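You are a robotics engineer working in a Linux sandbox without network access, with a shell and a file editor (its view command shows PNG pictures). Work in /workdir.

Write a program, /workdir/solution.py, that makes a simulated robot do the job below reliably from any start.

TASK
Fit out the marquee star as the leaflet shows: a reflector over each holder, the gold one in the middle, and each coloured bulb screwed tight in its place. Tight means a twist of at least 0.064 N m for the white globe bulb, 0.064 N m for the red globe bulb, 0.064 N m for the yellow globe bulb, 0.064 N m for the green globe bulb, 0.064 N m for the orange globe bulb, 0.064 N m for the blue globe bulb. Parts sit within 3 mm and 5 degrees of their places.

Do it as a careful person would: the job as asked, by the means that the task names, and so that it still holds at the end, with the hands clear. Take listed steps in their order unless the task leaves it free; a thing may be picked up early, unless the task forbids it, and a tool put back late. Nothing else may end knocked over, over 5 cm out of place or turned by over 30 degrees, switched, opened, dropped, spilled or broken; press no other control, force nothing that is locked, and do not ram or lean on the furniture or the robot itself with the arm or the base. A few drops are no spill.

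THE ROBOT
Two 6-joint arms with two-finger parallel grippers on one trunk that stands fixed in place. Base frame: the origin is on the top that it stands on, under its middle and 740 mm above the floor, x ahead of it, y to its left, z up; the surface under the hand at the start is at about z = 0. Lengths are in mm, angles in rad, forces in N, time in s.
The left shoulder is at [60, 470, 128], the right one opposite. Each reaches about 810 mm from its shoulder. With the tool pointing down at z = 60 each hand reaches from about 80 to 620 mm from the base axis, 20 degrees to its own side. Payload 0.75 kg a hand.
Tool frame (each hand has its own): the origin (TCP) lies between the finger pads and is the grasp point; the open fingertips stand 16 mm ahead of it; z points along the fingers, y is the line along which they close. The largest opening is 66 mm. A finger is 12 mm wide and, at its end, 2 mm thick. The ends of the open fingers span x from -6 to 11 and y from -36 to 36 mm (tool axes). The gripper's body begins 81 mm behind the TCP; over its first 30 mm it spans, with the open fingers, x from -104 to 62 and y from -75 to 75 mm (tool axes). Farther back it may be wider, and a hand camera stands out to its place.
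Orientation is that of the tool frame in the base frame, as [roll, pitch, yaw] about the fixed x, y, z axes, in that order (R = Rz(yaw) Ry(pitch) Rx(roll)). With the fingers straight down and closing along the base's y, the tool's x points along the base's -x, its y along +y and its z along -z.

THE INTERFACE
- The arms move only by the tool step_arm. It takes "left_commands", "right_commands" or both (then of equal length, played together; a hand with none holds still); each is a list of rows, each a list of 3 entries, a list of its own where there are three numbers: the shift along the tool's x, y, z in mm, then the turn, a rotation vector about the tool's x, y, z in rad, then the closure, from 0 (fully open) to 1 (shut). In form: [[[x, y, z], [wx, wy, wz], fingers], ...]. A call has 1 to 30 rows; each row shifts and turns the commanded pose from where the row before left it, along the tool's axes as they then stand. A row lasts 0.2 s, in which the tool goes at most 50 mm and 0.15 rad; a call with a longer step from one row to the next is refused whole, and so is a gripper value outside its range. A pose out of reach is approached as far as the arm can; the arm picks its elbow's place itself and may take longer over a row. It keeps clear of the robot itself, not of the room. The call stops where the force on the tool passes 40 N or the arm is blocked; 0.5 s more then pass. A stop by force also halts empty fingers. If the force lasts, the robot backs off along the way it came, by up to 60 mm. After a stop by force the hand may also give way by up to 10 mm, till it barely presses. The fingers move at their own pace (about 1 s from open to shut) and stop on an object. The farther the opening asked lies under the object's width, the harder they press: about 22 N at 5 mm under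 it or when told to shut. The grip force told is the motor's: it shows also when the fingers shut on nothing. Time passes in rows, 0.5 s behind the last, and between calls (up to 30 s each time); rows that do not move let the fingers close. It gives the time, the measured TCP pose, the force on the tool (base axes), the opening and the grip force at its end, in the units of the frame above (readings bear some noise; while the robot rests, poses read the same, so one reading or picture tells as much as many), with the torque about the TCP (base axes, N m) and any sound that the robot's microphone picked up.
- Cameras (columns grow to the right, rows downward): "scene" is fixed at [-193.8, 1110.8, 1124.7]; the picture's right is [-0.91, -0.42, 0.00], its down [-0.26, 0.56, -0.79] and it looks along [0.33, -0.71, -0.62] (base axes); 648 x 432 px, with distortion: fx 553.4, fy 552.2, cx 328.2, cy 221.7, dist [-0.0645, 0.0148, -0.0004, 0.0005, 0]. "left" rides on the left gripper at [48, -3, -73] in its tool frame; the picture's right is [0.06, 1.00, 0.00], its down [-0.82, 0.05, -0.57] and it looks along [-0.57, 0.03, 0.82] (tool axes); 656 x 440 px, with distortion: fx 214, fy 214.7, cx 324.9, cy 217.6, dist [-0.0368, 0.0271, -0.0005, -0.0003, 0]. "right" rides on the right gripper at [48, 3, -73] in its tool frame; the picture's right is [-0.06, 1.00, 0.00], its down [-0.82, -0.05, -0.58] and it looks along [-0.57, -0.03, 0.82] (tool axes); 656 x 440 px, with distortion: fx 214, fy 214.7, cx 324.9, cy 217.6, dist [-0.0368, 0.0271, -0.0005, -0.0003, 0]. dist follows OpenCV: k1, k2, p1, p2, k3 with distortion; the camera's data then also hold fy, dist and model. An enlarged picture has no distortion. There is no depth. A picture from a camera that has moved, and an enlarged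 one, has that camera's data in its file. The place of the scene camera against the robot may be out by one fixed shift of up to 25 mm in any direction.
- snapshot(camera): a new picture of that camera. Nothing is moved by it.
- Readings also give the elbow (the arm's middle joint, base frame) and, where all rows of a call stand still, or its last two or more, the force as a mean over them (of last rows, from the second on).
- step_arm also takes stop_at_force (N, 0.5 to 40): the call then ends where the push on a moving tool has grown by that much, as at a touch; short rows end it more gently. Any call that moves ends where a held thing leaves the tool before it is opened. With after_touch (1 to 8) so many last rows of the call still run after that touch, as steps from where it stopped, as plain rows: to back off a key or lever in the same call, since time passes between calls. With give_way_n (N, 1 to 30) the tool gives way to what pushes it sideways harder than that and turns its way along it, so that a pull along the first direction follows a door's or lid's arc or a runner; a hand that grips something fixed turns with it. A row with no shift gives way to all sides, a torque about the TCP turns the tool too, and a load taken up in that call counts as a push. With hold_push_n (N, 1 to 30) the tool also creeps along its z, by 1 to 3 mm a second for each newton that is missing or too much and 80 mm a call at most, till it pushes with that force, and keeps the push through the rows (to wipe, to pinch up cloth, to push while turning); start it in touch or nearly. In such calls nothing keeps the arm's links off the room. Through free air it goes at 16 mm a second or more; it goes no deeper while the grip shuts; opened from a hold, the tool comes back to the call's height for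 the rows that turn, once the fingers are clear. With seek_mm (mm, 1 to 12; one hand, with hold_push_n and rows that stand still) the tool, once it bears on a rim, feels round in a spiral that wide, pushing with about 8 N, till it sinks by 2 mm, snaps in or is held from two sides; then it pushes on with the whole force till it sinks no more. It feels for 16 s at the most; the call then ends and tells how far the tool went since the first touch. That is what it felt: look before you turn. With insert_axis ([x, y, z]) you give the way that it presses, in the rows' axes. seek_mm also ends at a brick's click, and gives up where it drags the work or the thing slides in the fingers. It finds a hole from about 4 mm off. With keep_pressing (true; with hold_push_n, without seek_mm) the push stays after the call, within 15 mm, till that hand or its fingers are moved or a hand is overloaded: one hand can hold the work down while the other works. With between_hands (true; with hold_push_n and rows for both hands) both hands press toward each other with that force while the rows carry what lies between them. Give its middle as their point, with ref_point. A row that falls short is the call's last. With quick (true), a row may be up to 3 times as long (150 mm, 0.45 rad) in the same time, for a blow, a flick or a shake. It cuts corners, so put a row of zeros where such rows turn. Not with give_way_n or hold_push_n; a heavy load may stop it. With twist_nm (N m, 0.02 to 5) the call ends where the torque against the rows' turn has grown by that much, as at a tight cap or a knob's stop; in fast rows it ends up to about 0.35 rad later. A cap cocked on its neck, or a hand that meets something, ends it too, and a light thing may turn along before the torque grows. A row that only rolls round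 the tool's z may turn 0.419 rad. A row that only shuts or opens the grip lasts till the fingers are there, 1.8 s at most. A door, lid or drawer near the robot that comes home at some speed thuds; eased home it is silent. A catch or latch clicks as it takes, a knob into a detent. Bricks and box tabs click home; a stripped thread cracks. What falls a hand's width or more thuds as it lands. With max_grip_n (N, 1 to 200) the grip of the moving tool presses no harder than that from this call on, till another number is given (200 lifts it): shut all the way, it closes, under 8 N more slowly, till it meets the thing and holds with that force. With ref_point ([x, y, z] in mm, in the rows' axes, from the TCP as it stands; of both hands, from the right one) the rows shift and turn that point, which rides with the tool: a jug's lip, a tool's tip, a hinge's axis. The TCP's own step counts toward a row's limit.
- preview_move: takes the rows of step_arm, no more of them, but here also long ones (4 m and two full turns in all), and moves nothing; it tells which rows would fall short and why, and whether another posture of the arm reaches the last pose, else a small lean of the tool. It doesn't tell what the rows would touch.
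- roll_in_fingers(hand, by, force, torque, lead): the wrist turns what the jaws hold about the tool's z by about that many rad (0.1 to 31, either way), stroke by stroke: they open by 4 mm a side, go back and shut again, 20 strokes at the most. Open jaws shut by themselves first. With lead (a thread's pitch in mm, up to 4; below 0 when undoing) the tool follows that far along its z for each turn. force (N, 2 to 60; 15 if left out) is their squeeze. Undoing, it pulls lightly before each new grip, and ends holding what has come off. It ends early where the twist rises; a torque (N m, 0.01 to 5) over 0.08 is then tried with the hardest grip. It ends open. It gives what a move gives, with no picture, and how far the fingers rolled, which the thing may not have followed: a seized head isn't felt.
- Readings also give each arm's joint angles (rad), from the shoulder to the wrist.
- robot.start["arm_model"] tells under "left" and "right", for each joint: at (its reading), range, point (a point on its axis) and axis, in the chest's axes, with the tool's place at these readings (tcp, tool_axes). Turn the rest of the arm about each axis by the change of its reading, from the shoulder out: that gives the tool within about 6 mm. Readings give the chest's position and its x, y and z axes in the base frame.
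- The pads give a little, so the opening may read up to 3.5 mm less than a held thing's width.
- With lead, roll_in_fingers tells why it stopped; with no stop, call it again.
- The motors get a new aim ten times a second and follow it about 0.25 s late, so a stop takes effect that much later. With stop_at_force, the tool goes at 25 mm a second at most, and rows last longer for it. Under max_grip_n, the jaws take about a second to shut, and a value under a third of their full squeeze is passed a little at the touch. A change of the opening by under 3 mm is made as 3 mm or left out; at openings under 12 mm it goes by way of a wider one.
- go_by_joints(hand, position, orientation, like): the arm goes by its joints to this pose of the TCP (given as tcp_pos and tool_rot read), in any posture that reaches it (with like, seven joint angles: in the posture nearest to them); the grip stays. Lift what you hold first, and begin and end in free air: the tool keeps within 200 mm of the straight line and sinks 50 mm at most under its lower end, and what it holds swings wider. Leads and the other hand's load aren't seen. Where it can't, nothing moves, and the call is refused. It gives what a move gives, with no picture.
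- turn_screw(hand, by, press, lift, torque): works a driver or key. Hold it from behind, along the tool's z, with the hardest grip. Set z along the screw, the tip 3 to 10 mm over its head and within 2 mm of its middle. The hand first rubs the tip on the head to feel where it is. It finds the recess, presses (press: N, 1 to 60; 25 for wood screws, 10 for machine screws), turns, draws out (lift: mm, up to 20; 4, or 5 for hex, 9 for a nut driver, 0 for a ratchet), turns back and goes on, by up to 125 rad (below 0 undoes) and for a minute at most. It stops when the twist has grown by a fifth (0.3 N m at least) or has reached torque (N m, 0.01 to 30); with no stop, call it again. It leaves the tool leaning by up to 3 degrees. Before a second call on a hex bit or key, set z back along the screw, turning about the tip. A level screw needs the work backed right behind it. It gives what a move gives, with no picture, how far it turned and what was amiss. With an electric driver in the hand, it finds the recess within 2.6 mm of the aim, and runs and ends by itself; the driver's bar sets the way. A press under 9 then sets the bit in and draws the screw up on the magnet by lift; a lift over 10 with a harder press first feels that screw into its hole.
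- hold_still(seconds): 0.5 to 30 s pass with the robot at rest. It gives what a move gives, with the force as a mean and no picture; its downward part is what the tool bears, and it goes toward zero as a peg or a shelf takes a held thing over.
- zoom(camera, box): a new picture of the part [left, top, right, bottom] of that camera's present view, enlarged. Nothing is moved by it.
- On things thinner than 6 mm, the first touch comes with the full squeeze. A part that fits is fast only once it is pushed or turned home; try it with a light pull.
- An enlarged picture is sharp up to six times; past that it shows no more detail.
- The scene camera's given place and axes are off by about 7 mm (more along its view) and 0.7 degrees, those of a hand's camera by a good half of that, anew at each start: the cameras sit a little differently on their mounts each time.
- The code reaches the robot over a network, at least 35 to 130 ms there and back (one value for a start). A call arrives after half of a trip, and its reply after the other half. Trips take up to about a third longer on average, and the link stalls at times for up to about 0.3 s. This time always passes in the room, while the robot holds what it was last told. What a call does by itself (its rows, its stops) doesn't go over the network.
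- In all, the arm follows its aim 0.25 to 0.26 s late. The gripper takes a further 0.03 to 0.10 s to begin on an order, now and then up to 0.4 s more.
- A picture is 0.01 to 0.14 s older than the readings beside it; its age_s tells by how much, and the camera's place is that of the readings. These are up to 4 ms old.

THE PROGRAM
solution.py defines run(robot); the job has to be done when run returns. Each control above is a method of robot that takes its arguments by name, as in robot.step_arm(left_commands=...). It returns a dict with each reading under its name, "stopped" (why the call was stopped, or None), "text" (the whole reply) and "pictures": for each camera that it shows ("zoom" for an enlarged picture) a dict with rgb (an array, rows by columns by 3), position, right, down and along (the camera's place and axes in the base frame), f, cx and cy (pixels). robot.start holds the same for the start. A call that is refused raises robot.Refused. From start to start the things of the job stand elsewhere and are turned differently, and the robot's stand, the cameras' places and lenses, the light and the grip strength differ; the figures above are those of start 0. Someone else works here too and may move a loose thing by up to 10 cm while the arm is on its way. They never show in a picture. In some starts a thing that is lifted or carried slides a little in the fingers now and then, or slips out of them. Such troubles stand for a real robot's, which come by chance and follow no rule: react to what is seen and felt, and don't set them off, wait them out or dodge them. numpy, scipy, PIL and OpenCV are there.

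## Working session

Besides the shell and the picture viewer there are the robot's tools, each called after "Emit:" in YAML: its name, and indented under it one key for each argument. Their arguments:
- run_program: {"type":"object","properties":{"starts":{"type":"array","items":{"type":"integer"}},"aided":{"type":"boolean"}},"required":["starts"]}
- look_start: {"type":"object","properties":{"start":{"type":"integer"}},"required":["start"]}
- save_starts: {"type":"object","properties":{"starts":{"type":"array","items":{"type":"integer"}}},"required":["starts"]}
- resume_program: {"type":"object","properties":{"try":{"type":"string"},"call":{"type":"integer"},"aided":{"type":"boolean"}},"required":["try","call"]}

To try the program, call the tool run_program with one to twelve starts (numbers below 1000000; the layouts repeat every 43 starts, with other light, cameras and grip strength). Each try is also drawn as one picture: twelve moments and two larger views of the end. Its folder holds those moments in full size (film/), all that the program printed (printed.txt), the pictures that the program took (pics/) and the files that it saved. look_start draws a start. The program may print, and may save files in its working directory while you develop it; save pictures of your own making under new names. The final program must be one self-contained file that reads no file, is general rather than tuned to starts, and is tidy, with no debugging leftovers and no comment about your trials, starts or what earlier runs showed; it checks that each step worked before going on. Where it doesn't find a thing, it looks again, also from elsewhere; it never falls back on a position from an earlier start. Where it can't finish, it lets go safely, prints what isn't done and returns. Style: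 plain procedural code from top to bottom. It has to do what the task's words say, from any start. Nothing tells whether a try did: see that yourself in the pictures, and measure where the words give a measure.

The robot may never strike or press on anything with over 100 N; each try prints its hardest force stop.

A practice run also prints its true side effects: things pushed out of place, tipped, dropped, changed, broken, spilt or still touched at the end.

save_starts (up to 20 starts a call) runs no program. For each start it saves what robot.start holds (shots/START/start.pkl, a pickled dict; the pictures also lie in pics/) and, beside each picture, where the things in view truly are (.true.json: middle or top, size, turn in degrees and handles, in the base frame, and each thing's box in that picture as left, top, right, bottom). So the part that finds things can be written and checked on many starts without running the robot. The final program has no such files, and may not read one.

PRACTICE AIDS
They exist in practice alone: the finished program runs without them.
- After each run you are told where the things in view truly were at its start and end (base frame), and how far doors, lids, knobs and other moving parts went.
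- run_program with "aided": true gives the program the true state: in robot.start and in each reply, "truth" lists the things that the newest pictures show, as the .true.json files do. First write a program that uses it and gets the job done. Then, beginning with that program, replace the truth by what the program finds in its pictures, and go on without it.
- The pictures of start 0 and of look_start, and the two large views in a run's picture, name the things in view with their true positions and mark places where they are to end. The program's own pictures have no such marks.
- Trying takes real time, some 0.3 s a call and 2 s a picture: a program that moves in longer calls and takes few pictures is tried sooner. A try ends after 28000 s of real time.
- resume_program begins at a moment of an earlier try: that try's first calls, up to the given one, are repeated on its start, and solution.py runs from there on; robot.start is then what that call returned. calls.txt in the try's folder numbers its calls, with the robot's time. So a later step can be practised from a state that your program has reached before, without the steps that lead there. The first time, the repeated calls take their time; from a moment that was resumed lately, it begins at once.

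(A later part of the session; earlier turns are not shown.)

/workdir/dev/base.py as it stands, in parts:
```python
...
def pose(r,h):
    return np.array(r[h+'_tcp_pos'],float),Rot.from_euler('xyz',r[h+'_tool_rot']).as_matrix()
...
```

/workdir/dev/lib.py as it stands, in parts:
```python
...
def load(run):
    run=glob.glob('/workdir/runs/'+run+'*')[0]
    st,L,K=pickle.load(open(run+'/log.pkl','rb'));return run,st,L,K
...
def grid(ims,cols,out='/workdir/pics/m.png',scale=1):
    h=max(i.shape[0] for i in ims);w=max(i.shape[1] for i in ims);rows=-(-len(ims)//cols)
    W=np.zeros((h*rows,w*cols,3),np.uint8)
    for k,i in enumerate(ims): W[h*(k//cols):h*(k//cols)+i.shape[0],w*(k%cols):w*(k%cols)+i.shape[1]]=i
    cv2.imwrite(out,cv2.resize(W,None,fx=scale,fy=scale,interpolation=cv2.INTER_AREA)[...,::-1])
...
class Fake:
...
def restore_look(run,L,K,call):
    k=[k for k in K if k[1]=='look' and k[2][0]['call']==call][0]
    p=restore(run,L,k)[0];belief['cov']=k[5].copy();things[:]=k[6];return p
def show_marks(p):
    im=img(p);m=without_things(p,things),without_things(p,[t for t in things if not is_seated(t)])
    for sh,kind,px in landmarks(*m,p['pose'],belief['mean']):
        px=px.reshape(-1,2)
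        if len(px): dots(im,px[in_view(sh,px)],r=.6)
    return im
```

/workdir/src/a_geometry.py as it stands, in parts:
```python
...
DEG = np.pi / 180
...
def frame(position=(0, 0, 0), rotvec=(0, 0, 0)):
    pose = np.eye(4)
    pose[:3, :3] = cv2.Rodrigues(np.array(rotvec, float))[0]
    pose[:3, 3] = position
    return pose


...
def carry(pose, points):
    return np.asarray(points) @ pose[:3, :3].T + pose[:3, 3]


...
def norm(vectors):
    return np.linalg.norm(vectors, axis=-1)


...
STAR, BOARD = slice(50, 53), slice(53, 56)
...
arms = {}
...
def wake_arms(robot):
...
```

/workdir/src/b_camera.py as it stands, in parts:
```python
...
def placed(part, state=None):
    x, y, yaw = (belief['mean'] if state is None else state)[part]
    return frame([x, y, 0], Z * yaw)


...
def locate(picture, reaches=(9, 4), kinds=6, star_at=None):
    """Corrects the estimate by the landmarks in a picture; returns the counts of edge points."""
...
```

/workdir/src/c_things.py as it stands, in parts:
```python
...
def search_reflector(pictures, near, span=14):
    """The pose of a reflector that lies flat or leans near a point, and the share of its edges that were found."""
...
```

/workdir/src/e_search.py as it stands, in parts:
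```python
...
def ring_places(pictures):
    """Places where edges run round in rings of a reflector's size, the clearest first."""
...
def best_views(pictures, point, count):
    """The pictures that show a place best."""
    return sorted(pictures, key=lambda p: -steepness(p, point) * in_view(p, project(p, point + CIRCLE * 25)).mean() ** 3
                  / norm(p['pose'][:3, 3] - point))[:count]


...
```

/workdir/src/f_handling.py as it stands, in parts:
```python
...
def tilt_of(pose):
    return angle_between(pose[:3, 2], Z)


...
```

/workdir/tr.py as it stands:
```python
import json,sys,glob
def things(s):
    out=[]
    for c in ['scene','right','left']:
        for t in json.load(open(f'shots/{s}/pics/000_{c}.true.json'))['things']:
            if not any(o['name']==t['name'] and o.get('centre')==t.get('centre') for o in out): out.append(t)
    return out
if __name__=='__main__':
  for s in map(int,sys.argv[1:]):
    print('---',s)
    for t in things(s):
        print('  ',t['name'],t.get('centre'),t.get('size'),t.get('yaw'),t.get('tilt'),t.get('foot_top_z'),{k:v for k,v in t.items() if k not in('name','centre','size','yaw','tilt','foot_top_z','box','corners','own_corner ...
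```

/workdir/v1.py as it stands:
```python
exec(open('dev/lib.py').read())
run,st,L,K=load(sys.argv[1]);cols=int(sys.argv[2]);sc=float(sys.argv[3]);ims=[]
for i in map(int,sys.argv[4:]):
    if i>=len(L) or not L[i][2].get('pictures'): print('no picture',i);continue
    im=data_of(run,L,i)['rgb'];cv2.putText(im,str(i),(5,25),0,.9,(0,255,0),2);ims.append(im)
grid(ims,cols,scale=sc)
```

```bash
cd /workdir; sed -n '/=== bulb 0/,$p' runs/020_start17/out.txt | grep -v ' look \|refit\|grip \[' | cut -c1-170 | head -190
```

```text
[229 213] === bulb 0 white
[233 219] planned right [-30.36   0.   -48.59] lean 32
[237 225] searched [46 48  4 22] turned by 24.0
[237 225] hover shift [ 0.98 -0.78 -1.22]
[238 227] at part tcp [ 381.47 -367.46   48.94] miss [ 1.05 -0.24  1.72] F [1.3 0.  3. ] T [-0.02  0.16  0.06] w 58.0 0.1 
[242 230] searched [34 34 23 24] turned by 1.8
[245 234] line up [  2.87  -1.07 -25.63] aside 4.86
[248 235] line up [-0.33  0.35 -5.73] aside 0.97
[253 238] line up [-0.57 -0.18 -2.28] aside 0.35
[256 239] set in: globe [ 0.81 -0.25 32.15] tip [ 0.58 -0.61 -3.64]
[262 247] globe on 261 [ 0.48 -0.03 34.05]
[265 248] globe on 264 [ 0.42 -0.38 33.39]
[269 252] settled True tcp [358.72 -46.14  84.84] miss [-0.44 -0.43  0.25] F [1.5 1.7 1.6] T [-0.12  0.13  0.02] w 51.9 0.0 
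[272 258] stroke 4.98 tcp [359.2  -46.12  84.18] miss  F [0.6 0.  0. ] T [-0.08  0.18  0.02] w 38.1 8.3 
[276 262] globe on 275 [ 0.36 -0.02 30.75]
[276 262] settled True tcp [358.44 -46.83  82.57] miss [-0.06  0.34 -0.13] F [-1.1 -1.8  0.3] T [0.03 0.07 0.  ] w 52.0 0.1 
[279 268] stroke 4.99 tcp [359.15 -46.09  81.95] miss  F [-0.6 -1.2  4.1] T [0.13 0.13 0.04] w 38.2 7.8 
[283 272] globe on 282 [ 0.34 -0.07 28.73]
[285 274] settled True tcp [358.11 -45.9   79.55] miss [ 0.38 -0.55  0.88] F [-4.1 -4.3 -0.3] T [-0.03  0.02 -0.01] w 52.2 0.1 
[288 280] stroke 4.98 tcp [359.26 -45.49  80.17] miss  F [-0.9  0.1  2.8] T [-0.19  0.38  0.02] w 38.1 9.7 
[292 285] globe on 291 [ 0.41 -0.02 26.77]
[292 285] settled True tcp [359.2  -46.04  77.15] miss [-0.62 -0.37  1.32] F [-0.1 -1.6  0.8] T [-0.04  0.06  0.  ] w 51.9 0.1 
[295 288] STOPPED step_arm stopped in row 13 (right hand): the torque grew by the amount asked; the commanded pose is now the measured one
[295 291] stroke 4.01 tcp [359.21 -45.34  78.17] miss  F [-0.3 -3.2  1.7] T [ 0.13 -0.15 -0.01] w 38.2 7.0 
[296 295] again 0.26 tcp [359.25 -45.43  78.1 ] miss  F [1.4 1.4 1.3] T [-0.21  0.18  0.09] w 38.1 9.2 
[300 299] globe on 299 [ 0.43 -0.16 25.16]
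[300 299] settled True tcp [358.25 -46.28  75.82] miss [ 0.38 -0.11  1.04] F [0.6 0.5 1.3] T [-0.07  0.04  0.  ] w 52.0 0.0 
[303 302] STOPPED step_arm stopped in row 3 (right hand): the torque grew by the amount asked; the commanded pose is now the measured one
[303 303] stroke 0.17 tcp [358.9  -46.13  77.87] miss  F [3.2 3.8 5.2] T [-0.06 -0.03 -0.07] w 38.2 7.7 
[304 306] again 0.27 tcp [358.8  -46.11  77.82] miss  F [1.7 0.6 0. ] T [-0.08  0.11  0.12] w 38.2 8.5 
[308 308] globe on 307 [ 0.27 -0.02 25.04]
[308 308] settled True tcp [358.68 -46.03  76.32] miss [-0.   -0.37  0.42] F [ 0.7  0.4 -0.1] T [-0.02 -0.04 -0.03] w 52.2 0.0 
[311 311] STOPPED step_arm stopped in row 2 (right hand): the torque grew by the amount asked; the commanded pose is now the measured one
[311 312] stroke 0.08 tcp [358.96 -46.33  78.33] miss  F [-2.2 -0.4  0.4] T [ 0.03 -0.09 -0.07] w 38.1 8.0 
[312 316] again 0.27 tcp [358.86 -46.22  78.27] miss  F [2.3 2.3 0.2] T [-0.08  0.12  0.15] w 38.1 8.1 
[316 317] globe on 315 [ 0.33 -0.08 25.11]
[316 317] settled True tcp [358.72 -46.46  76.23] miss [-0.01  0.05  0.59] F [0.8 1.4 1. ] T [-0.01 -0.03  0.03] w 52.0 0.0 
[319 320] STOPPED step_arm stopped in row 2 (right hand): the torque grew by the amount asked; the commanded pose is now the measured one
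[319 321] stroke 0.07 tcp [358.8  -46.46  78.23] miss  F [1.6 3.7 3.4] T [-0.13  0.09 -0.13] w 38.1 8.3 
[320 321] STOPPED step_arm stopped in row 8 (right hand): the torque grew by the amount asked; the commanded pose is now the measured one
[320 325] again 0.25 tcp [358.6  -46.35  78.16] miss  F [2.1 3.9 2.1] T [-0.11  0.14 -0.15] w 37.9 9.0 
[323 326] globe on 322 [ 0.4  -0.08 25.31]
[324 327] CHECKPOINT b0 after call 324
[324 327] === bulb 1 red
[327 333] planned right [-30.36  -0.   -48.59] lean 32
[331 339] searched [45 48  5 24] turned by 23.6
[331 339] hover shift [ 0.45 -0.89 -0.25]
[332 341] at part tcp [ 382.1  -261.85   51.65] miss [ 0.57 -0.38 -0.93] F [ 1.5 -0.1  1.8] T [-0.03  0.12  0.06] w 58.0 0.1 
[339 347] line up [  1.79  -5.53 -23.08] aside 6.08
[342 348] line up [ 0.6   0.43 -9.45] aside 1.90
[354 357] line up [ 0.26 -0.9  -5.01] aside 0.98
[358 359] line up [-0.75 -0.38 -3.52] aside 0.41
[361 360] searched [29 34 12 47] turned by 34.5
[361 360] set in: globe [ 0.77 -0.73 33.82] tip [ 0.57 -0.75 -1.98]
[367 368] globe on 366 [ 0.12 -0.01 31.83]
[370 370] globe on 369 [ 0.67 -0.   32.76]
[370 370] settled True tcp [441.14 -45.88  83.96] miss [-0.64 -0.04  0.5 ] F [-8.7 -9.6 -3.2] T [ 0.15 -0.08  0.01] w 52.0 0.0 
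[373 376] stroke 4.98 tcp [441.64 -45.27  83.48] miss  F [-6.8 -7.8 -0.3] T [ 0.2  -0.11  0.  ] w 37.9 8.9 
[377 380] globe on 376 [ 0.52  0.05 29.96]
[380 383] settled True tcp [440.2  -45.44  80.14] miss [ 0.36 -0.39  1.53] F [10.8 12.1  1.8] T [-0.15  0.1   0.06] w 51.9 0.2 
[383 389] stroke 4.96 tcp [441.27 -48.15  81.77] miss  F [ 3.2  4.  -1.4] T [-0.14  0.18  0.02] w 38.2 8.0 
[387 394] globe on 386 [ 0.54 -0.27 28.24]
[387 394] settled True tcp [441.1  -45.79  80.96] miss [-0.62 -0.11 -1.02] F [ 1.5  2.1 -2.3] T [ 0.05 -0.1  -0.01] w 52.2 0.0 
[390 400] stroke 4.98 tcp [441.61 -46.99  85.09] miss  F [ 3.9  3.3 -5.4] T [-0.11  0.22  0.02] w 38.1 8.6 
[394 404] globe on 393 [ 0.8  -0.09 27.28]
[398 408] settled False tcp [440.38 -46.37  76.45] miss [0.07 0.4  2.53] F [-2.6 -3.5  1.2] T [-0.09  0.04 -0.03] w 52.0 0.1 
[401 411] STOPPED step_arm stopped in row 13 (right hand): the torque grew by the amount asked; the commanded pose is now the measured one
[401 414] stroke 4.11 tcp [440.92 -45.95  73.35] miss  F [-1.4 -0.9  3. ] T [ 0.12 -0.2  -0.08] w 36.4 9.6 
[402 418] again 0.26 tcp [441.03 -45.86  73.27] miss  F [5.5 5.9 2.2] T [-0.14  0.06  0.12] w 36.4 10.2 
[406 423] globe on 405 [ 0.31 -0.09 23.88]
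[406 423] settled True tcp [440.63 -45.53  73.34] miss [-0.18 -0.46  2.25] F [-7.3 -8.3 -2.5] T [ 0.18 -0.09  0.02] w 52.4 0.1 
[409 426] STOPPED step_arm stopped in row 2 (right hand): the torque grew by the amount asked; the commanded pose is now the measured one
[409 427] stroke 0.08 tcp [441.44 -46.02  74.44] miss  F [2.  2.6 3. ] T [-0.2   0.03 -0.15] w 36.4 9.5 
[410 427] STOPPED step_arm stopped in row 8 (right hand): the torque grew by the amount asked; the commanded pose is now the measured one
[410 431] again 0.25 tcp [441.28 -46.19  74.29] miss  F [3.  2.9 1. ] T [-0.12  0.06 -0.15] w 36.0 8.6 
[413 432] globe on 412 [ 0.59 -0.07 25.01]
[414 433] CHECKPOINT b1 after call 414
[414 433] === bulb 2 yellow
[417 439] planned right [-30.36   0.   -48.59] lean 32
[421 445] searched [41 48  4 27] turned by 29.3
[421 445] hover shift [ 0.14 -1.42 -0.17]
[422 447] at part tcp [ 478.08 -365.91   50.95] miss [-0.44 -0.76 -0.6 ] F [ 1.4 -0.5  2. ] T [-0.05  0.16  0.06] w 58.1 0.0 
[426 450] searched [33 33 18 20] turned by 2.5
[429 456] line up [ -0.88   2.26 -22.37] aside 4.29
[432 457] line up [ 1.12  4.06 -6.35] aside 5.42
[435 458] line up [ 1.93  0.88 -7.51] aside 2.98
[443 463] line up [ 0.23 -0.5  -4.26] aside 0.59
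[446 464] set in: globe [-0.55 -1.14 33.28] tip [-0.8  -1.23 -2.52]
[453 476] globe on 452 [-0.1   0.25 33.45]
[456 477] globe on 455 [-0.11 -0.31 33.01]
[457 478] settled True tcp [384.29  30.89  85.55] miss [-0.47  0.07 -0.84] F [-6.7 10.3 -2.8] T [-0.1  -0.13 -0.03] w 51.9 0.1 
[460 484] stroke 4.99 tcp [383.62  30.    85.81] miss  F [ 2.4 -0.7  2.6] T [0.21 0.15 0.05] w 38.1 9.0 
[464 489] globe on 463 [ 0.01 -0.42 31.01]
[466 491] settled True tcp [384.    30.53  83.89] miss [-0.23  0.39 -1.18] F [-3.8  5.5  0.1] T [0.07 0.13 0.  ] w 52.0 0.1 
[469 496] stroke 4.98 tcp [384.    30.17  83.99] miss  F [-3.7  4.5  0.2] T [-0.04 -0.02  0.05] w 37.9 8.6 
[473 501] globe on 472 [-0.04 -0.38 29.02]
[473 501] settled True tcp [384.32  30.74  81.07] miss [-0.58  0.14 -0.35] F [-6.5 10.4 -2.2] T [-0.19 -0.12  0.02] w 51.9 0.0 
[476 507] stroke 4.98 tcp [383.66  29.92  81.09] miss  F [-4.3  5.6 -0.4] T [-0.03 -0.09  0.  ] w 38.1 8.5 
[480 512] globe on 479 [-0.03 -0.48 26.99]
[480 512] settled True tcp [383.92  30.72  77.91] miss [-0.2   0.1   0.78] F [-5.2  8.6 -1.1] T [-0.13 -0.04  0.02] w 52.0 0.1 
[483 515] STOPPED step_arm stopped in row 13 (left hand): the torque grew by the amount asked; the commanded pose is now the measured one
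[483 518] stroke 4.12 tcp [383.    29.52  78.67] miss  F [-2.9  3.6 -1.6] T [ 0.09  0.05 -0.13] w 38.1 7.9 
[484 522] again 0.27 tcp [382.95  29.78  78.67] miss  F [-3.8  4.2 -1.8] T [-0.09 -0.12  0.15] w 38.1 8.1 
[488 526] globe on 487 [ 0.2  -0.7  25.28]
[488 526] settled True tcp [383.35  30.34  76.03] miss [0.35 0.41 0.96] F [-0.3  0.1 -0.5] T [ 0.   -0.02 -0.04] w 52.0 0.1 
[491 529] STOPPED step_arm stopped in row 2 (left hand): the torque grew by the amount asked; the commanded pose is now the measured one
[491 530] stroke 0.08 tcp [383.77  30.39  77.84] miss  F [ 2.9 -3.8  2.1] T [ 0.14  0.2  -0.04] w 38.2 7.8 
[492 534] again 0.27 tcp [383.82  30.35  77.76] miss  F [-4.6  4.6  0.4] T [-0.11 -0.23  0.14] w 38.1 8.0 
[496 536] globe on 495 [-0.04 -0.4  25.38]
[496 536] settled True tcp [383.64  30.44  77.39] miss [ 0.02  0.3  -0.31] F [-4.5  8.  -3.3] T [-0.15 -0.09  0.  ] w 52.0 0.1 
[499 539] STOPPED step_arm stopped in row 3 (left hand): the torque grew by the amount asked; the commanded pose is now the measured one
[499 540] stroke 0.17 tcp [383.49  29.11  79.49] miss  F [ 5.3 -3.9  0.9] T [ 0.16  0.17 -0.1 ] w 38.1 8.0 
[500 544] again 0.27 tcp [383.24  28.97  79.28] miss  F [ 1.8 -2.8  2.7] T [ 0.03 -0.06  0.16] w 38.1 8.1 
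[504 546] globe on 503 [ 0.09 -0.58 25.37]
[504 546] settled True tcp [383.26  30.12  77.15] miss [ 0.34  0.64 -0.08] F [-3.4  4.8 -1.8] T [-0.17 -0.09 -0.03] w 52.0 0.1 
[507 549] STOPPED step_arm stopped in row 2 (left hand): the torque grew by the amount asked; the commanded pose is now the measured one
[507 550] stroke 0.07 tcp [383.58  30.39  78.95] miss  F [-2.8  4.2  0.1] T [-0.03  0.1  -0.05] w 38.2 8.4 
[508 554] again 0.27 tcp [383.63  30.26  78.86] miss  F [-4.1  4.1 -0.4] T [-0.13 -0.14  0.12] w 38.2 8.4 
[512 556] globe on 511 [-0.09 -0.49 25.52]
[512 556] settled True tcp [383.78  30.46  76.96] miss [-0.23  0.31  0.26] F [ 0.6 -1.   0.3] T [-0.05 -0.02  0.  ] w 52.2 0.1 
[515 559] STOPPED step_arm stopped in row 2 (left hand): the torque grew by the amount asked; the commanded pose is now the measured one
[515 560] stroke 0.13 tcp [383.8   30.83  79.16] miss  F [-4.1  6.7  0.2] T [-0.2   0.02 -0.08] w 38.2 8.9 
[516 564] again 0.27 tcp [384.04  30.7   79.16] miss  F [-3.3  4.5  0.1] T [-0.11 -0.26  0.12] w 38.1 8.9 
[520 566] globe on 519 [ 0.14 -0.65 25.37]
[521 568] settled True tcp [383.83  31.39  75.83] miss [-0.28 -0.66  1.24] F [-3.7  6.8 -2.1] T [ 0.03 -0.08  0.01] w 52.0 0.0 
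[524 570] STOPPED step_arm stopped in row 3 (left hand): the torque grew by the amount asked; the commanded pose is now the measured one
[524 571] stroke 0.17 tcp [383.89  30.62  77.54] miss  F [-3.9  4.5  0.9] T [-0.2   0.08 -0.02] w 38.1 8.2 
[525 575] again 0.26 tcp [384.05  30.58  77.53] miss  F [-3.7  4.1 -0.7] T [-0.1  -0.23  0.15] w 37.9 8.0 
[529 578] globe on 528 [ 0.08 -0.43 25.5 ]
[529 578] settled True tcp [383.91  30.67  75.53] miss [-0.34 -0.01  1.67] F [ 2.3 -2.4  0.3] T [ 0.04  0.   -0.03] w 51.9 0.1 
[532 580] STOPPED step_arm stopped in row 3 (left hand): the torque grew by the amount asked; the commanded pose is now the measured one
[532 582] stroke 0.18 tcp [383.59  31.41  77.62] miss  F [-4.   5.7 -0.6] T [-0.1  -0.04 -0.11] w 38.1 8.7 
[533 586] again 0.27 tcp [383.97  31.28  77.62] miss  F [-3.9  3.5  0.2] T [-0.07 -0.2   0.12] w 37.9 7.7 
[536 590] Traceback (most recent call last):
  File "solution.py", line 1737, in run
    try: _run(_Rec(robot))
         ~~~~^^^^^^^^^^^^^
  File "solution.py", line 1705, in run
    say('=== bulb',holder,COLOURS[holder]);fit_bulb(robot,holder);checkpoint('b%d'%holder)
                                           ~~~~~~~~^^^^^^^^^^^^^^
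  File "solution.py", line 1678, in fit_bulb
    screw_in(robot, bulb, holder)
    ~~~~~~~~^^^^^^^^^^^^^^^^^^^^^
  File "solution.py", line 1670, in screw_in
    require(bulb.get('tight'), 'the bulb did not get tight')
    ~~~~~~~^^^^^^^^^^^^^^^^^^^^^^^^^^^^^^^^^^^^^^^^^^^^^^^^^
  File "solution.py", line 14, in require
    raise RuntimeError(trouble)
RuntimeError: the bulb did not get tight
```

```bash
cd /workdir; sed -n 290,300p runs/020_start17/calls.txt | cut -c1-200; cat > dev/x1.py <<'EOF'
import numpy as np
def run(robot):
    o=open('out.txt','w')
    def st(tag,r):
        s=robot.snapshot(camera='scene')
        t=[(t['centre'],t['yaw']) for t in s['truth'] if t['name'].startswith('white') or t['name']=='marquee star']
        print(tag,'q6 %.3f'%r['right_joint angles'][-1],'Tz',r['right_torque'][2],'g',r['right_grasp_force'],r['right_grip_width'],t,r['stopped'],file=o,flush=True)
    def roll(a,n=1,**k): return robot.step_arm(right_commands=[[[0,0,0],[0,0,a/n],1]]*n,**k)
    st('start',roll(0))
    for i in range(8): st('fwd .06',roll(.06))
    st('grip 16',roll(0,max_grip_n=16))
    for i in range(6): st('fwd .06',roll(.06))
    for i in range(12): st('back .04',roll(-.04))
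    for i in range(8): st('fwd .08',roll(.08))
EOF
cp dev/x1.py solution.py
```

```text
290 284.9 s step_arm
291 285.0 s snapshot
292 285.1 s zoom
293 287.0 s step_arm
294 287.7 s step_arm
295 290.7 s step_arm
296 294.9 s step_arm
297 295.9 s step_arm
298 298.8 s step_arm
299 298.8 s snapshot
300 299.0 s zoom
```

Emit:
resume_program:
  try: "020_start17"
  call: 295
  aided: true

```text
start 17: the program ran to its end; ended at 322 s after 72 calls; force stops 0; side effects: star bulb white is still touched; picture: runs/021_start17/film.png
truly, at the start (base frame, mm): gold reflector middle [374.0, 273.0, 20.0], turned -90.0 degrees; silver reflector middle [469.0, 273.0, 20.0], turned -90.0 degrees; silver reflector middle [279.0, 168.0, 20.0], turned -90.0 degrees; silver reflector middle [374.0, 168.0, 20.0], turned -90.0 degrees; silver reflector middle [495.0, 154.0, 20.0], turned 7.0 degrees; silver reflector middle [279.0, 273.0, 20.0], turned -90.0 degrees; white globe bulb middle [374.0, -367.0, 42.0], turned -90.0 degrees; red globe bulb middle [374.0, -262.0, 42.0], turned -90.0 degrees; yellow globe bulb middle [469.0, -367.0, 42.0], turned -90.0 degrees; green globe bulb middle [469.0, -262.0, 42.0], turned -90.0 degrees; orange globe bulb middle [279.0, -262.0, 42.0], turned -90.0 degrees; blue globe bulb middle [409.0, -439.0, 19.0], turned -92.0 degrees; marquee star middle [376.0, -47.0, 32.0], turned -90.0 degrees; black project board middle [374.0, -47.0, 13.0], turned -90.0 degrees; marquee star leaflet middle [648.0, -86.0, 133.0], turned -91.0 degrees
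truly, at the end (base frame, mm): gold reflector middle [351.0, -49.0, 45.0], turned -149.0 degrees; silver reflector middle [284.0, -96.0, 45.0], turned -106.0 degrees; silver reflector middle [379.0, 29.0, 45.0], turned -137.0 degrees; silver reflector middle [375.0, -127.0, 45.0], turned 115.0 degrees; silver reflector middle [433.0, -50.0, 45.0], turned 5.0 degrees; silver reflector middle [286.0, 1.0, 45.0], turned -102.0 degrees; white globe bulb middle [352.0, -49.0, 68.0], turned -82.0 degrees; red globe bulb middle [374.0, -262.0, 42.0], turned -90.0 degrees; yellow globe bulb middle [469.0, -367.0, 42.0], turned -90.0 degrees; green globe bulb middle [469.0, -262.0, 42.0], turned -90.0 degrees; orange globe bulb middle [279.0, -262.0, 42.0], turned -90.0 degrees; blue globe bulb middle [409.0, -439.0, 19.0], turned -92.0 degrees; marquee star middle [376.0, -50.0, 32.0], turned -91.0 degrees; black project board middle [374.0, -47.0, 13.0], turned -90.0 degrees; blue t-shirt middle [353.0, 484.0, 46.0], its own corners (two of the hem, then the upper outer ends) [[311.0, 386.0, 2.0], [329.0, 418.0, 1.0], [392.0, 387.0, 30.0], [379.0, 388.0, 4.0]], the middle of its top edge [374.0, 543.0, 79.0], 12% lying open; marquee star leaflet middle [648.0, -86.0, 133.0], turned -91.0 degrees
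```

```bash
cd /workdir; cat runs/021_start17/out.txt | cut -c1-190
```

```text
start q6 1.482 Tz -0.09 g 9.0 38.1 [([352.0, -47.0, 68.0], -58.0), ([376.0, -47.0, 32.0], -90.0)] None
fwd .06 q6 1.531 Tz 0.05 g 9.3 38.1 [([352.0, -47.0, 68.0], -61.0), ([376.0, -47.0, 32.0], -90.0)] None
fwd .06 q6 1.587 Tz 0.09 g 8.9 38.1 [([352.0, -47.0, 68.0], -64.0), ([376.0, -47.0, 32.0], -90.0)] None
fwd .06 q6 1.649 Tz 0.1 g 8.6 38.1 [([352.0, -47.0, 68.0], -68.0), ([376.0, -47.0, 32.0], -90.0)] None
fwd .06 q6 1.705 Tz 0.1 g 8.6 38.1 [([352.0, -47.0, 68.0], -71.0), ([376.0, -47.0, 32.0], -90.0)] None
fwd .06 q6 1.768 Tz 0.15 g 8.9 38.1 [([352.0, -47.0, 68.0], -74.0), ([376.0, -47.0, 32.0], -90.0)] None
fwd .06 q6 1.827 Tz 0.19 g 8.8 38.1 [([352.0, -47.0, 68.0], -78.0), ([376.0, -47.0, 32.0], -90.0)] None
fwd .06 q6 1.881 Tz 0.25 g 8.8 38.1 [([352.0, -47.0, 68.0], -81.0), ([376.0, -47.0, 32.0], -90.0)] None
fwd .06 q6 1.937 Tz 0.27 g 9.8 38.2 [([352.0, -47.0, 68.0], -81.0), ([376.0, -47.0, 32.0], -90.0)] None
grip 16 q6 1.941 Tz 0.36 g 15.8 37.9 [([352.0, -47.0, 68.0], -81.0), ([376.0, -47.0, 32.0], -90.0)] None
fwd .06 q6 1.988 Tz 0.39 g 16.0 37.9 [([352.0, -47.0, 68.0], -81.0), ([376.0, -47.0, 32.0], -90.0)] None
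fwd .06 q6 2.053 Tz 0.34 g 15.4 37.7 [([352.0, -47.0, 68.0], -81.0), ([376.0, -47.0, 32.0], -90.0)] None
fwd .06 q6 2.110 Tz 0.38 g 15.1 37.7 [([352.0, -47.0, 68.0], -81.0), ([376.0, -47.0, 32.0], -90.0)] None
fwd .06 q6 2.164 Tz 0.46 g 15.2 37.7 [([352.0, -47.0, 68.0], -81.0), ([376.0, -47.0, 32.0], -90.0)] None
fwd .06 q6 2.220 Tz 0.52 g 15.1 37.7 [([352.0, -47.0, 68.0], -81.0), ([376.0, -47.0, 32.0], -90.0)] None
fwd .06 q6 2.283 Tz 0.49 g 15.2 37.7 [([352.0, -47.0, 68.0], -81.0), ([376.0, -47.0, 32.0], -90.0)] None
back .04 q6 2.283 Tz 0.03 g 14.7 37.7 [([352.0, -47.0, 68.0], -81.0), ([376.0, -47.0, 32.0], -90.0)] None
back .04 q6 2.257 Tz -0.12 g 14.6 37.7 [([352.0, -47.0, 68.0], -79.0), ([376.0, -47.0, 32.0], -90.0)] None
back .04 q6 2.211 Tz -0.12 g 14.6 37.7 [([352.0, -47.0, 68.0], -77.0), ([376.0, -47.0, 32.0], -90.0)] None
back .04 q6 2.173 Tz -0.15 g 14.9 37.7 [([352.0, -47.0, 68.0], -75.0), ([376.0, -47.0, 32.0], -90.0)] None
back .04 q6 2.136 Tz -0.14 g 15.1 37.7 [([352.0, -47.0, 68.0], -72.0), ([376.0, -47.0, 32.0], -90.0)] None
back .04 q6 2.089 Tz -0.14 g 15.0 37.7 [([352.0, -47.0, 68.0], -70.0), ([376.0, -47.0, 32.0], -90.0)] None
back .04 q6 2.049 Tz -0.13 g 15.2 37.7 [([352.0, -47.0, 68.0], -68.0), ([376.0, -47.0, 32.0], -90.0)] None
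back .04 q6 2.011 Tz -0.1 g 15.0 37.7 [([352.0, -47.0, 68.0], -65.0), ([376.0, -47.0, 32.0], -90.0)] None
back .04 q6 1.970 Tz -0.1 g 15.4 37.7 [([352.0, -47.0, 68.0], -63.0), ([376.0, -47.0, 32.0], -90.0)] None
back .04 q6 1.930 Tz -0.08 g 14.7 37.7 [([352.0, -47.0, 68.0], -61.0), ([376.0, -47.0, 32.0], -90.0)] None
back .04 q6 1.888 Tz -0.07 g 15.1 37.7 [([352.0, -47.0, 68.0], -58.0), ([376.0, -47.0, 32.0], -90.0)] None
back .04 q6 1.847 Tz -0.06 g 14.6 37.7 [([352.0, -47.0, 68.0], -56.0), ([376.0, -47.0, 32.0], -90.0)] None
fwd .08 q6 1.911 Tz 0.09 g 14.3 37.7 [([352.0, -47.0, 68.0], -60.0), ([376.0, -47.0, 32.0], -90.0)] None
fwd .08 q6 1.990 Tz 0.09 g 14.8 37.7 [([352.0, -47.0, 68.0], -64.0), ([376.0, -47.0, 32.0], -90.0)] None
fwd .08 q6 2.070 Tz 0.14 g 14.4 37.7 [([352.0, -47.0, 68.0], -69.0), ([376.0, -47.0, 32.0], -90.0)] None
fwd .08 q6 2.147 Tz 0.13 g 14.7 37.7 [([352.0, -47.0, 68.0], -73.0), ([376.0, -47.0, 32.0], -90.0)] None
fwd .08 q6 2.227 Tz 0.13 g 14.7 37.7 [([352.0, -47.0, 68.0], -78.0), ([376.0, -47.0, 32.0], -90.0)] None
fwd .08 q6 2.290 Tz 0.45 g 15.1 37.7 [([352.0, -48.0, 68.0], -81.0), ([376.0, -48.0, 32.0], -90.0)] None
fwd .08 q6 2.372 Tz 0.33 g 14.6 37.6 [([352.0, -48.0, 68.0], -81.0), ([376.0, -48.0, 32.0], -91.0)] None
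fwd .08 q6 2.450 Tz 0.37 g 13.8 37.4 [([352.0, -49.0, 68.0], -82.0), ([376.0, -50.0, 32.0], -91.0)] None
```

```bash
cd /workdir; sed -n '/=== reflector 5/,$p' runs/020_start5/out.txt | cut -c1-170 | head -44; grep -v ' look \|refit\|grip \[\|line up' runs/020_start14/out.txt | cut -c1-150 | head -50;  python3 v1.py 020_start5 3 0.7 95 96 98 99 101 102
```

```text
[70 85] === reflector 5
[73 93] look left 72 [ 0  0  0  0 17 17  0  0  0  0  0  0]
[74 93] refit 73 [105 118]
[74 93] hover shift [-1.49  1.04  0.64]
[80 99] at part tcp [542.82 310.11  26.82] miss [-0.77  0.24 -2.1 ] F [ 3.3 -1.9 -3.1] T [-0.07 -0.07 -0.02] w 66.0 0.1 
[83 103] look left 82 [ 0  0  0  0 15 15  0  0  0  0  0  0]
[84 103] refit 83 [ 83 103]
[84 103] grip [-0.37  0.06 13.59] [-36.39  -1.87 -44.21] tilt 41.7
[86 109] look left 85 [40 44 17 22  0 34 16 37 20 34  0  1]
[87 109] refit 86 [ 87 104]
[87 109] grip [-0.45  0.08 13.71] [-36.34  -1.84 -44.26] tilt 1.1
[87 109] line up [  0.66   4.33 -25.31] aside 3.13
[89 110] look left 88 [34 40  6 13  0 20 11 26  2  7  4 12]
[90 110] refit 89 [ 86 103]
[90 110] grip [-0.47  0.05 13.73] [-36.33  -1.85 -44.27] tilt 0.2
[90 110] line up [-1.74 -1.13 -8.57] aside 2.42
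[93 112] look left 92 [26 39  6 13  0 19 11 27  0  4 10 12]
[94 112] refit 93 [ 87 104]
[94 112] grip [-0.43  0.06 13.67] [-36.34  -1.86 -44.25] tilt 0.8
[94 112] line up [ 0.45  0.15 -5.07] aside 0.99
[99 116] look left 98 [27 39  6 13  0 20 11 26  0  4 12 12]
[100 116] refit 99 [ 86 103]
[100 116] grip [-0.44  0.07 13.68] [-36.34  -1.87 -44.26] tilt 0.5
[100 116] line up [-0.9   0.06 -5.28] aside 0.79
[102 118] look left 101 [18 37  4 18  0 10  9 26  0  0  3 14]
[103 118] refit 102 [35 89]
[103 118] Traceback (most recent call last):
  File "solution.py", line 1737, in run
    try: _run(_Rec(robot))
         ~~~~^^^^^^^^^^^^^
  File "solution.py", line 1703, in run
    say('=== reflector',holder);fit_reflector(robot,holder);checkpoint('r%d'%holder)
                                ~~~~~~~~~~~~~^^^^^^^^^^^^^^
  File "solution.py", line 1453, in fit_reflector
    if put_on(robot, hand, holder):
       ~~~~~~^^^^^^^^^^^^^^^^^^^^^
  File "solution.py", line 1435, in put_on
    measure_held(robot, hand)
    ~~~~~~~~~~~~^^^^^^^^^^^^^
  File "solution.py", line 1284, in measure_held
    require(pose is not None, 'the part does not show in the fingers')
    ~~~~~~~^^^^^^^^^^^^^^^^^^^^^^^^^^^^^^^^^^^^^^^^^^^^^^^^^^^^^^^^^^^
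  File "solution.py", line 14, in require
    raise RuntimeError(trouble)
[18 24] world [349.53 -49.49  -0.01 371.15 -49.89  -0.  ]
[38 48] reflector silver [278.93 268.93  27.93] 0
[38 48] reflector silver [468.59 162.49  27.94] 1
[38 48] reflector silver [289.94 142.24  28.03] 1
[38 48] reflector gold [199.39 300.29  23.94] 27
[38 48] reflector silver [378.38 151.51  30.1 ] 1
[38 48] reflector silver [ 325.65 -271.9    19.03] 37
[38 48] bulb white [ 368.76 -367.06   54.  ] 0
[38 48] bulb red [ 369.52 -259.07   43.  ] 0
[38 48] bulb yellow [ 516.5 -404.1   31. ] 0
[38 48] bulb green [ 533.8  -220.22   31.  ] 0
[38 48] bulb orange [ 273.47 -266.39   54.  ] 0
[38 48] bulb blue [ 356.08 -462.98   20.  ] 0
[38 48] CHECKPOINT surveyed after call 38
[38 48] === reflector 0
[41 62] hover shift [ 0.09 -0.58 -1.03]
[42 64] at part tcp [199.04 300.01  22.06] miss [ 0.44 -0.3   0.85] F [0.3 0.  4.5] T [0.19 0.09 0.05] w 65.9 0.1 
[55 75] put on tcp [348.87 -50.95  36.79] miss [ 0.41 -0.38 -1.59] F [ 2.3 -0.6  4.6] T [ 0.18  0.1  -0.05] w 48.2 8.2 
[55 75] offset [-0.29  0.2   2.14]
[59 78] seated 0 [-0.54 -0.08  1.58] 0.1124575488525904
[59 78] CHECKPOINT r0 after call 59
[59 78] === reflector 5
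[63 85] hover shift [-0.08 -2.15 -1.54]
[66 88] at part tcp [378.18 149.91  25.59] miss [ 0.12 -0.56  2.98] F [ 0.9 -0.3  1.3] T [ 0.11  0.19 -0.09] w 65.9 0.1 
[88 106] put on tcp [ 374.54 -129.16   36.43] miss [-0.29  0.05 -1.23] F [-5.8  9.   2. ] T [0.19 0.09 0.  ] w 48.5 8.5 
[88 106] offset [0.49 0.02 1.8 ]
[92 111] seated 5 [ 0.78 -0.29  1.13] 0.0963416278953539
[92 111] CHECKPOINT r5 after call 92
[92 111] === reflector 1
[96 120] hover shift [-0.74  0.13  1.55]
[98 122] at part tcp [289.23 142.07  28.27] miss [-0.03  0.31  1.32] F [ 1.5 -1.8  2.2] T [ 0.16  0.16 -0.05] w 65.9 0.0 
[117 138] put on tcp [431.27 -52.9   47.01] miss [  0.18   1.28 -11.81] F [0.2 0.1 1.8] T [ 0.14  0.22 -0.01] w 48.6 8.5 
[117 138] offset [-0.09 -1.55 12.28]
[134 147] put on tcp [431.15 -51.69  36.87] miss [ 0.36  0.13 -1.67] F [-4.6  5.7 -0.4] T [-0.05 -0.06 -0.02] w 48.2 8.9 
[134 147] offset [-0.16 -0.32  2.37]
[138 151] seated 1 [-0.62 -0.53  0.66] 0.13619610345283978
[138 151] CHECKPOINT r1 after call 138
[138 151] === reflector 4
[142 156] hover shift [ 0.1  -1.18  0.13]
[144 158] at part tcp [469.09 162.01  27.27] miss [-0.4  -0.7   0.79] F [ 1.6 -0.5  4.1] T [ 0.12  0.16 -0.06] w 65.9 0.0 
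[164 172] put on tcp [283.05 -97.5   37.33] miss [ 0.22 -0.88 -2.13] F [-1.9  4.5  0.5] T [0.17 0.09 0.01] w 49.6 9.3 
[164 172] offset [-0.25  0.94  2.74]
[168 176] seated 4 [0.18 0.11 0.93] 0.297206418504246
[168 176] CHECKPOINT r4 after call 168
[168 176] === reflector 2
[172 181] hover shift [ 1.06 -1.07  1.32]
[176 185] at part tcp [279.71 268.43  30.96] miss [ 0.27 -0.56 -1.71] F [ 1.1 -1.  -4.1] T [-0.08 -0.15 -0.01] w 65.4 0.0 
[189 196] put on tcp [375.25  27.89  36.59] miss [ 0.57 -1.33 -1.39] F [ 1.2 -3.1  4.3] T [0.12 0.14 0.02] w 48.0 8.1 
[189 196] offset [-0.47  0.84  1.98]
[193 199] seated 2 [0.08 0.76 1.33] 0.15050760496596127
no picture 95
no picture 96
```

View /workdir/pics/m.png

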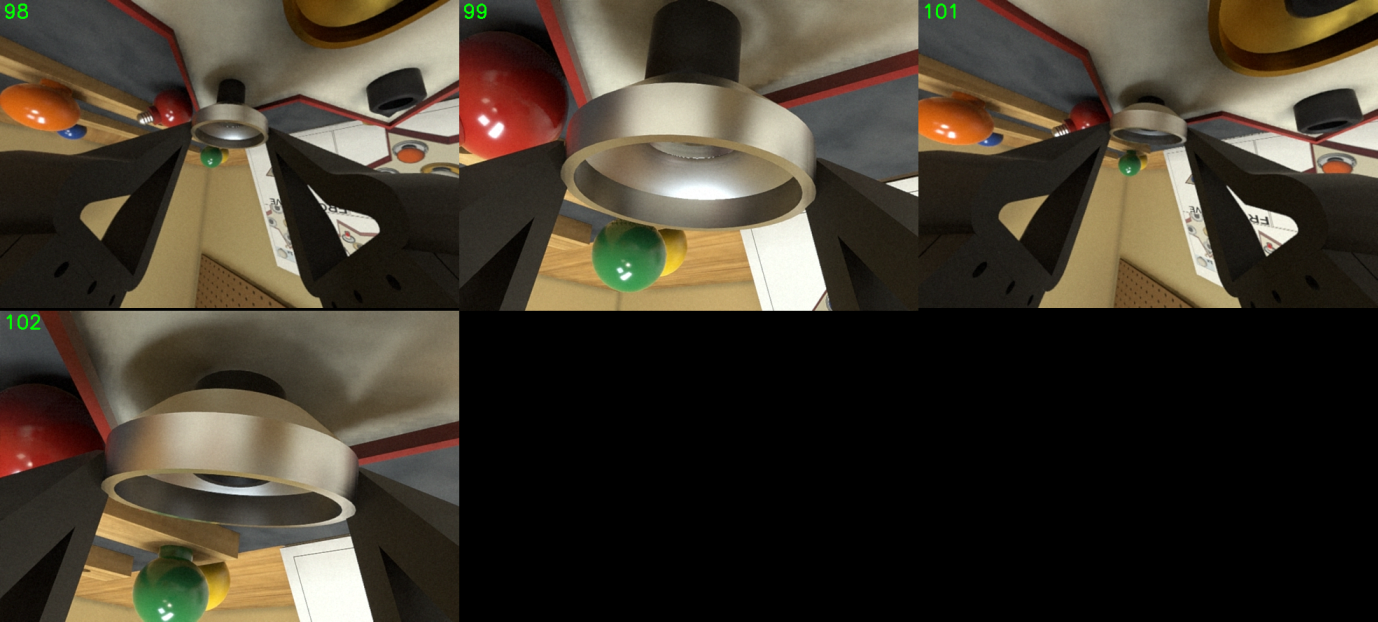

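```bash
cd /workdir; cat runs/020*/out.txt | grep ' look ' | sed 's/.*\[\([ 0-9]*\)\]$/\1/' | awk '$2>=20{r=$1/$2; if(r<0.55) print r,$0}' | sort -n | head -14; cat > t32.py <<'EOF'
exec(open('dev/lib.py').read())
import time
from tr import things as TT
def survey_pictures(run,L,K,first=0,n=9):
    P=[]
    for k in [k for k in K if k[1]=='look'][first:first+n]:
        p=restore_look(run,L,K,k[2][0]['call']);arms[p['hand']]['q']=p['q'];locate(p);P.append(p)
    return P
if __name__=='__main__':
  for r in sys.argv[1:]:
    run,st,L,K=load(r);wake_arms(Fake(st));P=survey_pictures(run,L,K);s=int(run.split('start')[1])
    T=TT(s);star=[t for t in T if t['name']=='marquee star'][0]
    M=placed(STAR)@frame(-(np.array(star['centre'])-[23.6,0,0])*[1,1,0]);R=np.array([carry(M,t['centre']) for t in T if 'reflector' in t['name']])
    print(run)
    for place in ring_places(P)[:16]:
        t0=time.time();v=best_views(P,place,2);pose,share=search_reflector(v,place,10)
        print(place,'d %.0f'%norm((R-place)[:,:2]).min(),pose[:3,3],'%.0f'%(tilt_of(pose)/DEG),'%.2f'%share,'t %.1f'%(time.time()-t0))
EOF
python3 t32.py 020_start14 020_start5
```

```text
0  0 27  0 33 10 54 21 64 17 17 69 93
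0.0487805   2  41   0  52  28  64  11  55  43  45 140 170
0.103896   8  77  14  35 134 159  30  76  40  68   0   0
0.15493  22 142  46  78  63 139   3  49  15  51   0   0
0.21875  35 160  42  78 101 184  39  90  17 102   0   0
0.21875  7 32  0 26 11 25  9 22  5  5 43 59
0.275  44 160  46  78  68 146   3  52  15  54   0   0
0.3125 10 32  1  6 16 24  0  0  0  0 32 71
0.325  52 160  46  78 130 182  57  91  47 102   0   0
0.328571  46 140  41  77  85 137  17  48  35  51   0   0
0.34375 11 32  2  4 14 24  0  0  0  0 33 69
0.347826  8 23  4 18 12 18  0  0  0  0 54 66
0.348837  30  86  39  52  82 150  33  96  17 102   0   0
0.357143  30  84  30  49  61 150  30  96  18 102   0   0
/workdir/runs/020_start14
[280.25 270.58  22.  ] d 2 [278.93 268.93  27.93] 0 0.81 t 0.3
[ 348.63 -455.92   22.  ] d 602 [ 347.02 -449.71   29.07] 7 0.33 t 0.3
[467.03 167.26  22.  ] d 5 [468.59 162.49  27.94] 1 0.79 t 0.3
[289.88 147.51  22.  ] d 5 [289.94 142.24  28.03] 1 0.83 t 0.3
[205.47 302.61  22.  ] d 3 [199.39 300.29  23.94] 27 0.67 t 0.3
[ 515.54 -398.6    22.  ] d 563 [ 517.59 -404.16   21.9 ] 28 0.31 t 0.3
[378.44 155.88  22.  ] d 6 [378.38 151.51  30.1 ] 1 0.72 t 0.2
[ 336.47 -265.33   22.  ] d 411 [ 325.65 -271.9    19.03] 37 0.45 t 0.2
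[ 313.99 -263.67   22.  ] d 407 [ 324.9  -273.07   19.91] 37 0.45 t 0.2
[ 481.97 -266.36   22.  ] d 429 [ 471.84 -276.49   21.13] 36 0.46 t 0.3
[ 369.68 -235.57   22.  ] d 386 [ 371.37 -244.34   22.63] 29 0.40 t 0.3
[541.11 249.24  22.  ] d 1 [546.59 248.03  24.01] 35 0.79 t 0.3
[ 536.39 -206.74   22.  ] d 376 [ 540.31 -215.22   23.67] 36 0.38 t 0.3
[267.66 399.67  22.  ] d 118 [270.4  392.73  22.12] 40 0.28 t 0.3
[ 481.23 -371.36   22.  ] d 532 [ 481.99 -368.66   32.38] 26 0.26 t 0.3
[ 256.23 -371.27   22.  ] d 515 [ 266.03 -367.96   22.7 ] 32 0.24 t 0.3
/workdir/runs/020_start5
[277.06 274.72  22.  ] d 0 [276.28 272.94  27.38] 1 0.62 t 0.3
[214.09 269.87  22.  ] d 1 [213.74 267.95  28.89] 1 0.66 t 0.3
[371.56 275.25  22.  ] d 0 [371.05 273.98  29.18] 1 0.72 t 0.2
[ 279.59 -446.77   22.  ] d 624 [ 280.63 -456.03   23.6 ] 38 0.34 t 0.3
[466.63 173.78  22.  ] d 3 [467.72 169.16  27.83] 2 0.70 t 0.3
[372.13 173.25  22.  ] d 3 [372.51 169.55  29.26] 1 0.67 t 0.3
[ 443.05 -439.86   22.  ] d 611 [ 440.24 -443.48   27.78] 8 0.40 t 0.3
[ 512.62 -272.97   22.  ] d 446 [ 514.77 -274.56   22.59] 49 0.31 t 0.3
[ 314.55 -260.58   22.  ] d 434 [ 321.76 -256.07   22.71] 23 0.36 t 0.3
[539.37 309.19  22.  ] d 2 [543.54 309.31  24.08] 44 0.75 t 0.3
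[259.86 400.63  22.  ] d 127 [259.68 400.67  22.31] 27 0.28 t 0.3
[ 487.63 -364.61   22.  ] d 535 [ 480.06 -362.5    22.4 ] 34 0.23 t 0.3
[ 287.38 -229.23   22.  ] d 408 [ 291.47 -217.78   17.11] 5 0.21 t 0.3
[236.38 307.5   22.  ] d 45 [241.76 304.97  21.83] 22 0.25 t 0.3
[ 373.02 -255.75   22.  ] d 426 [ 363.86 -265.66   24.37] 45 0.42 t 0.3
[ 262.64 -365.87   22.  ] d 547 [ 271.06 -361.12   21.63] 27 0.22 t 0.3
```

```bash
cd /workdir; grep -n ' look .*\( 0 27  0 33\|  2  41   0  52\| 7 32  0 26\)' runs/020*/out.txt; cat > t33.py <<'EOF'
exec(open('dev/lib.py').read())
run,st,L,K=load(sys.argv[1]);wake_arms(Fake(st));ims=[]
for c in map(int,sys.argv[2:]):
    p=restore_look(run,L,K,c);ims.append(show_marks(p));print(locate(p).ravel());ims.append(show_marks(p))
grid(ims,2,scale=1.1)
EOF
sed -n '/=== bulb 0/,$p' runs/020_start17/out.txt | grep ' look ' | cut -c1-100 | sed -n '1,200p' | awk 'NR%2==0' | head -40
```

```text
runs/020_start17/out.txt:218:[236 225] look right 235 [ 0 27  0 33 10 54 21 64 17 17 69 93]
runs/020_start17/out.txt:288:[330 339] look right 329 [ 7 32  0 26 11 25  9 22  5  5 43 59]
runs/020_start17/out.txt:350:[420 445] look right 419 [  2  41   0  52  28  64  11  55  43  45 140 170]
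[236 225] look right 235 [ 0 27  0 33 10 54 21 64 17 17 69 93]
[244 234] look right 243 [ 33  47   9  39   5  10   0   0   0   0  74 111]
[252 238] look right 251 [25 37  2 27  2  5  0  0  0  0 53 90]
[261 247] look right 260 [ 66  70  29  46   7  12   3   3   0   0  92 136]
[275 262] look right 274 [ 26  38  24  39   5   7   0   2   0   0  67 114]
[291 285] look right 290 [ 23  34  23  39   4   6   0   2   0   0  62 112]
[307 308] look right 306 [ 23  35  24  39   4   6   0   1   0   0  66 114]
[322 326] look right 321 [ 29  46  24  42   2   5   0   2   0   0  77 129]
[330 339] look right 329 [ 7 32  0 26 11 25  9 22  5  5 43 59]
[338 347] look right 337 [12 32  2 16 12 20  0  0  0  0 35 69]
[353 357] look right 352 [10 32  1  6 16 24  0  0  0  0 32 71]
[360 360] look right 359 [12 31  2  3 18 29  0  0  0  0 23 64]
[369 370] look right 368 [26 33 22 26  2  4  2  2  0  0 46 87]
[386 394] look right 385 [22 31 21 27  3  3  0  1  0  0 51 86]
[405 423] look right 404 [17 31  9 26  2  3  0  1  0  0 48 84]
[416 439] look right 415 [ 0  0  0  0  4 26  6 16  5  5  0  0]
[425 450] look right 424 [  0  15   0  40  13  49  11  46  43  49  98 147]
[431 457] look right 430 [ 9 24  4 16  4 17  0  0  0  0 55 66]
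[442 463] look right 441 [12 21  4 17 10 16  0  0  0  0 56 64]
[452 476] look left 451 [51 51  0 13 54 69  0  0  0  0 56 73]
[463 489] look left 462 [28 31  0 13 35 61  0  0  0  0 57 79]
[479 512] look left 478 [28 33  0 13 27 59  0  0  0  0 52 77]
[495 536] look left 494 [27 33  1 13 14 59  0  0  0  0 52 75]
[511 556] look left 510 [29 34  1 13 11 59  0  0  0  0 52 74]
[528 578] look left 527 [28 32  0 13 32 58  0  0  0  0 51 76]
```

```bash
cd /workdir; python3 - <<'EOF'
exec(open('dev/lib.py').read())
run,st,L,K=load('020_start17');wake_arms(Fake(st));ims=[]
for c in (235,251,352,441,478,404):
    p=restore_look(run,L,K,c);locate(p);ims.append(show_marks(p)[:300])
grid(ims,2,scale=1.4)
EOF
```

```text
(no output)
```

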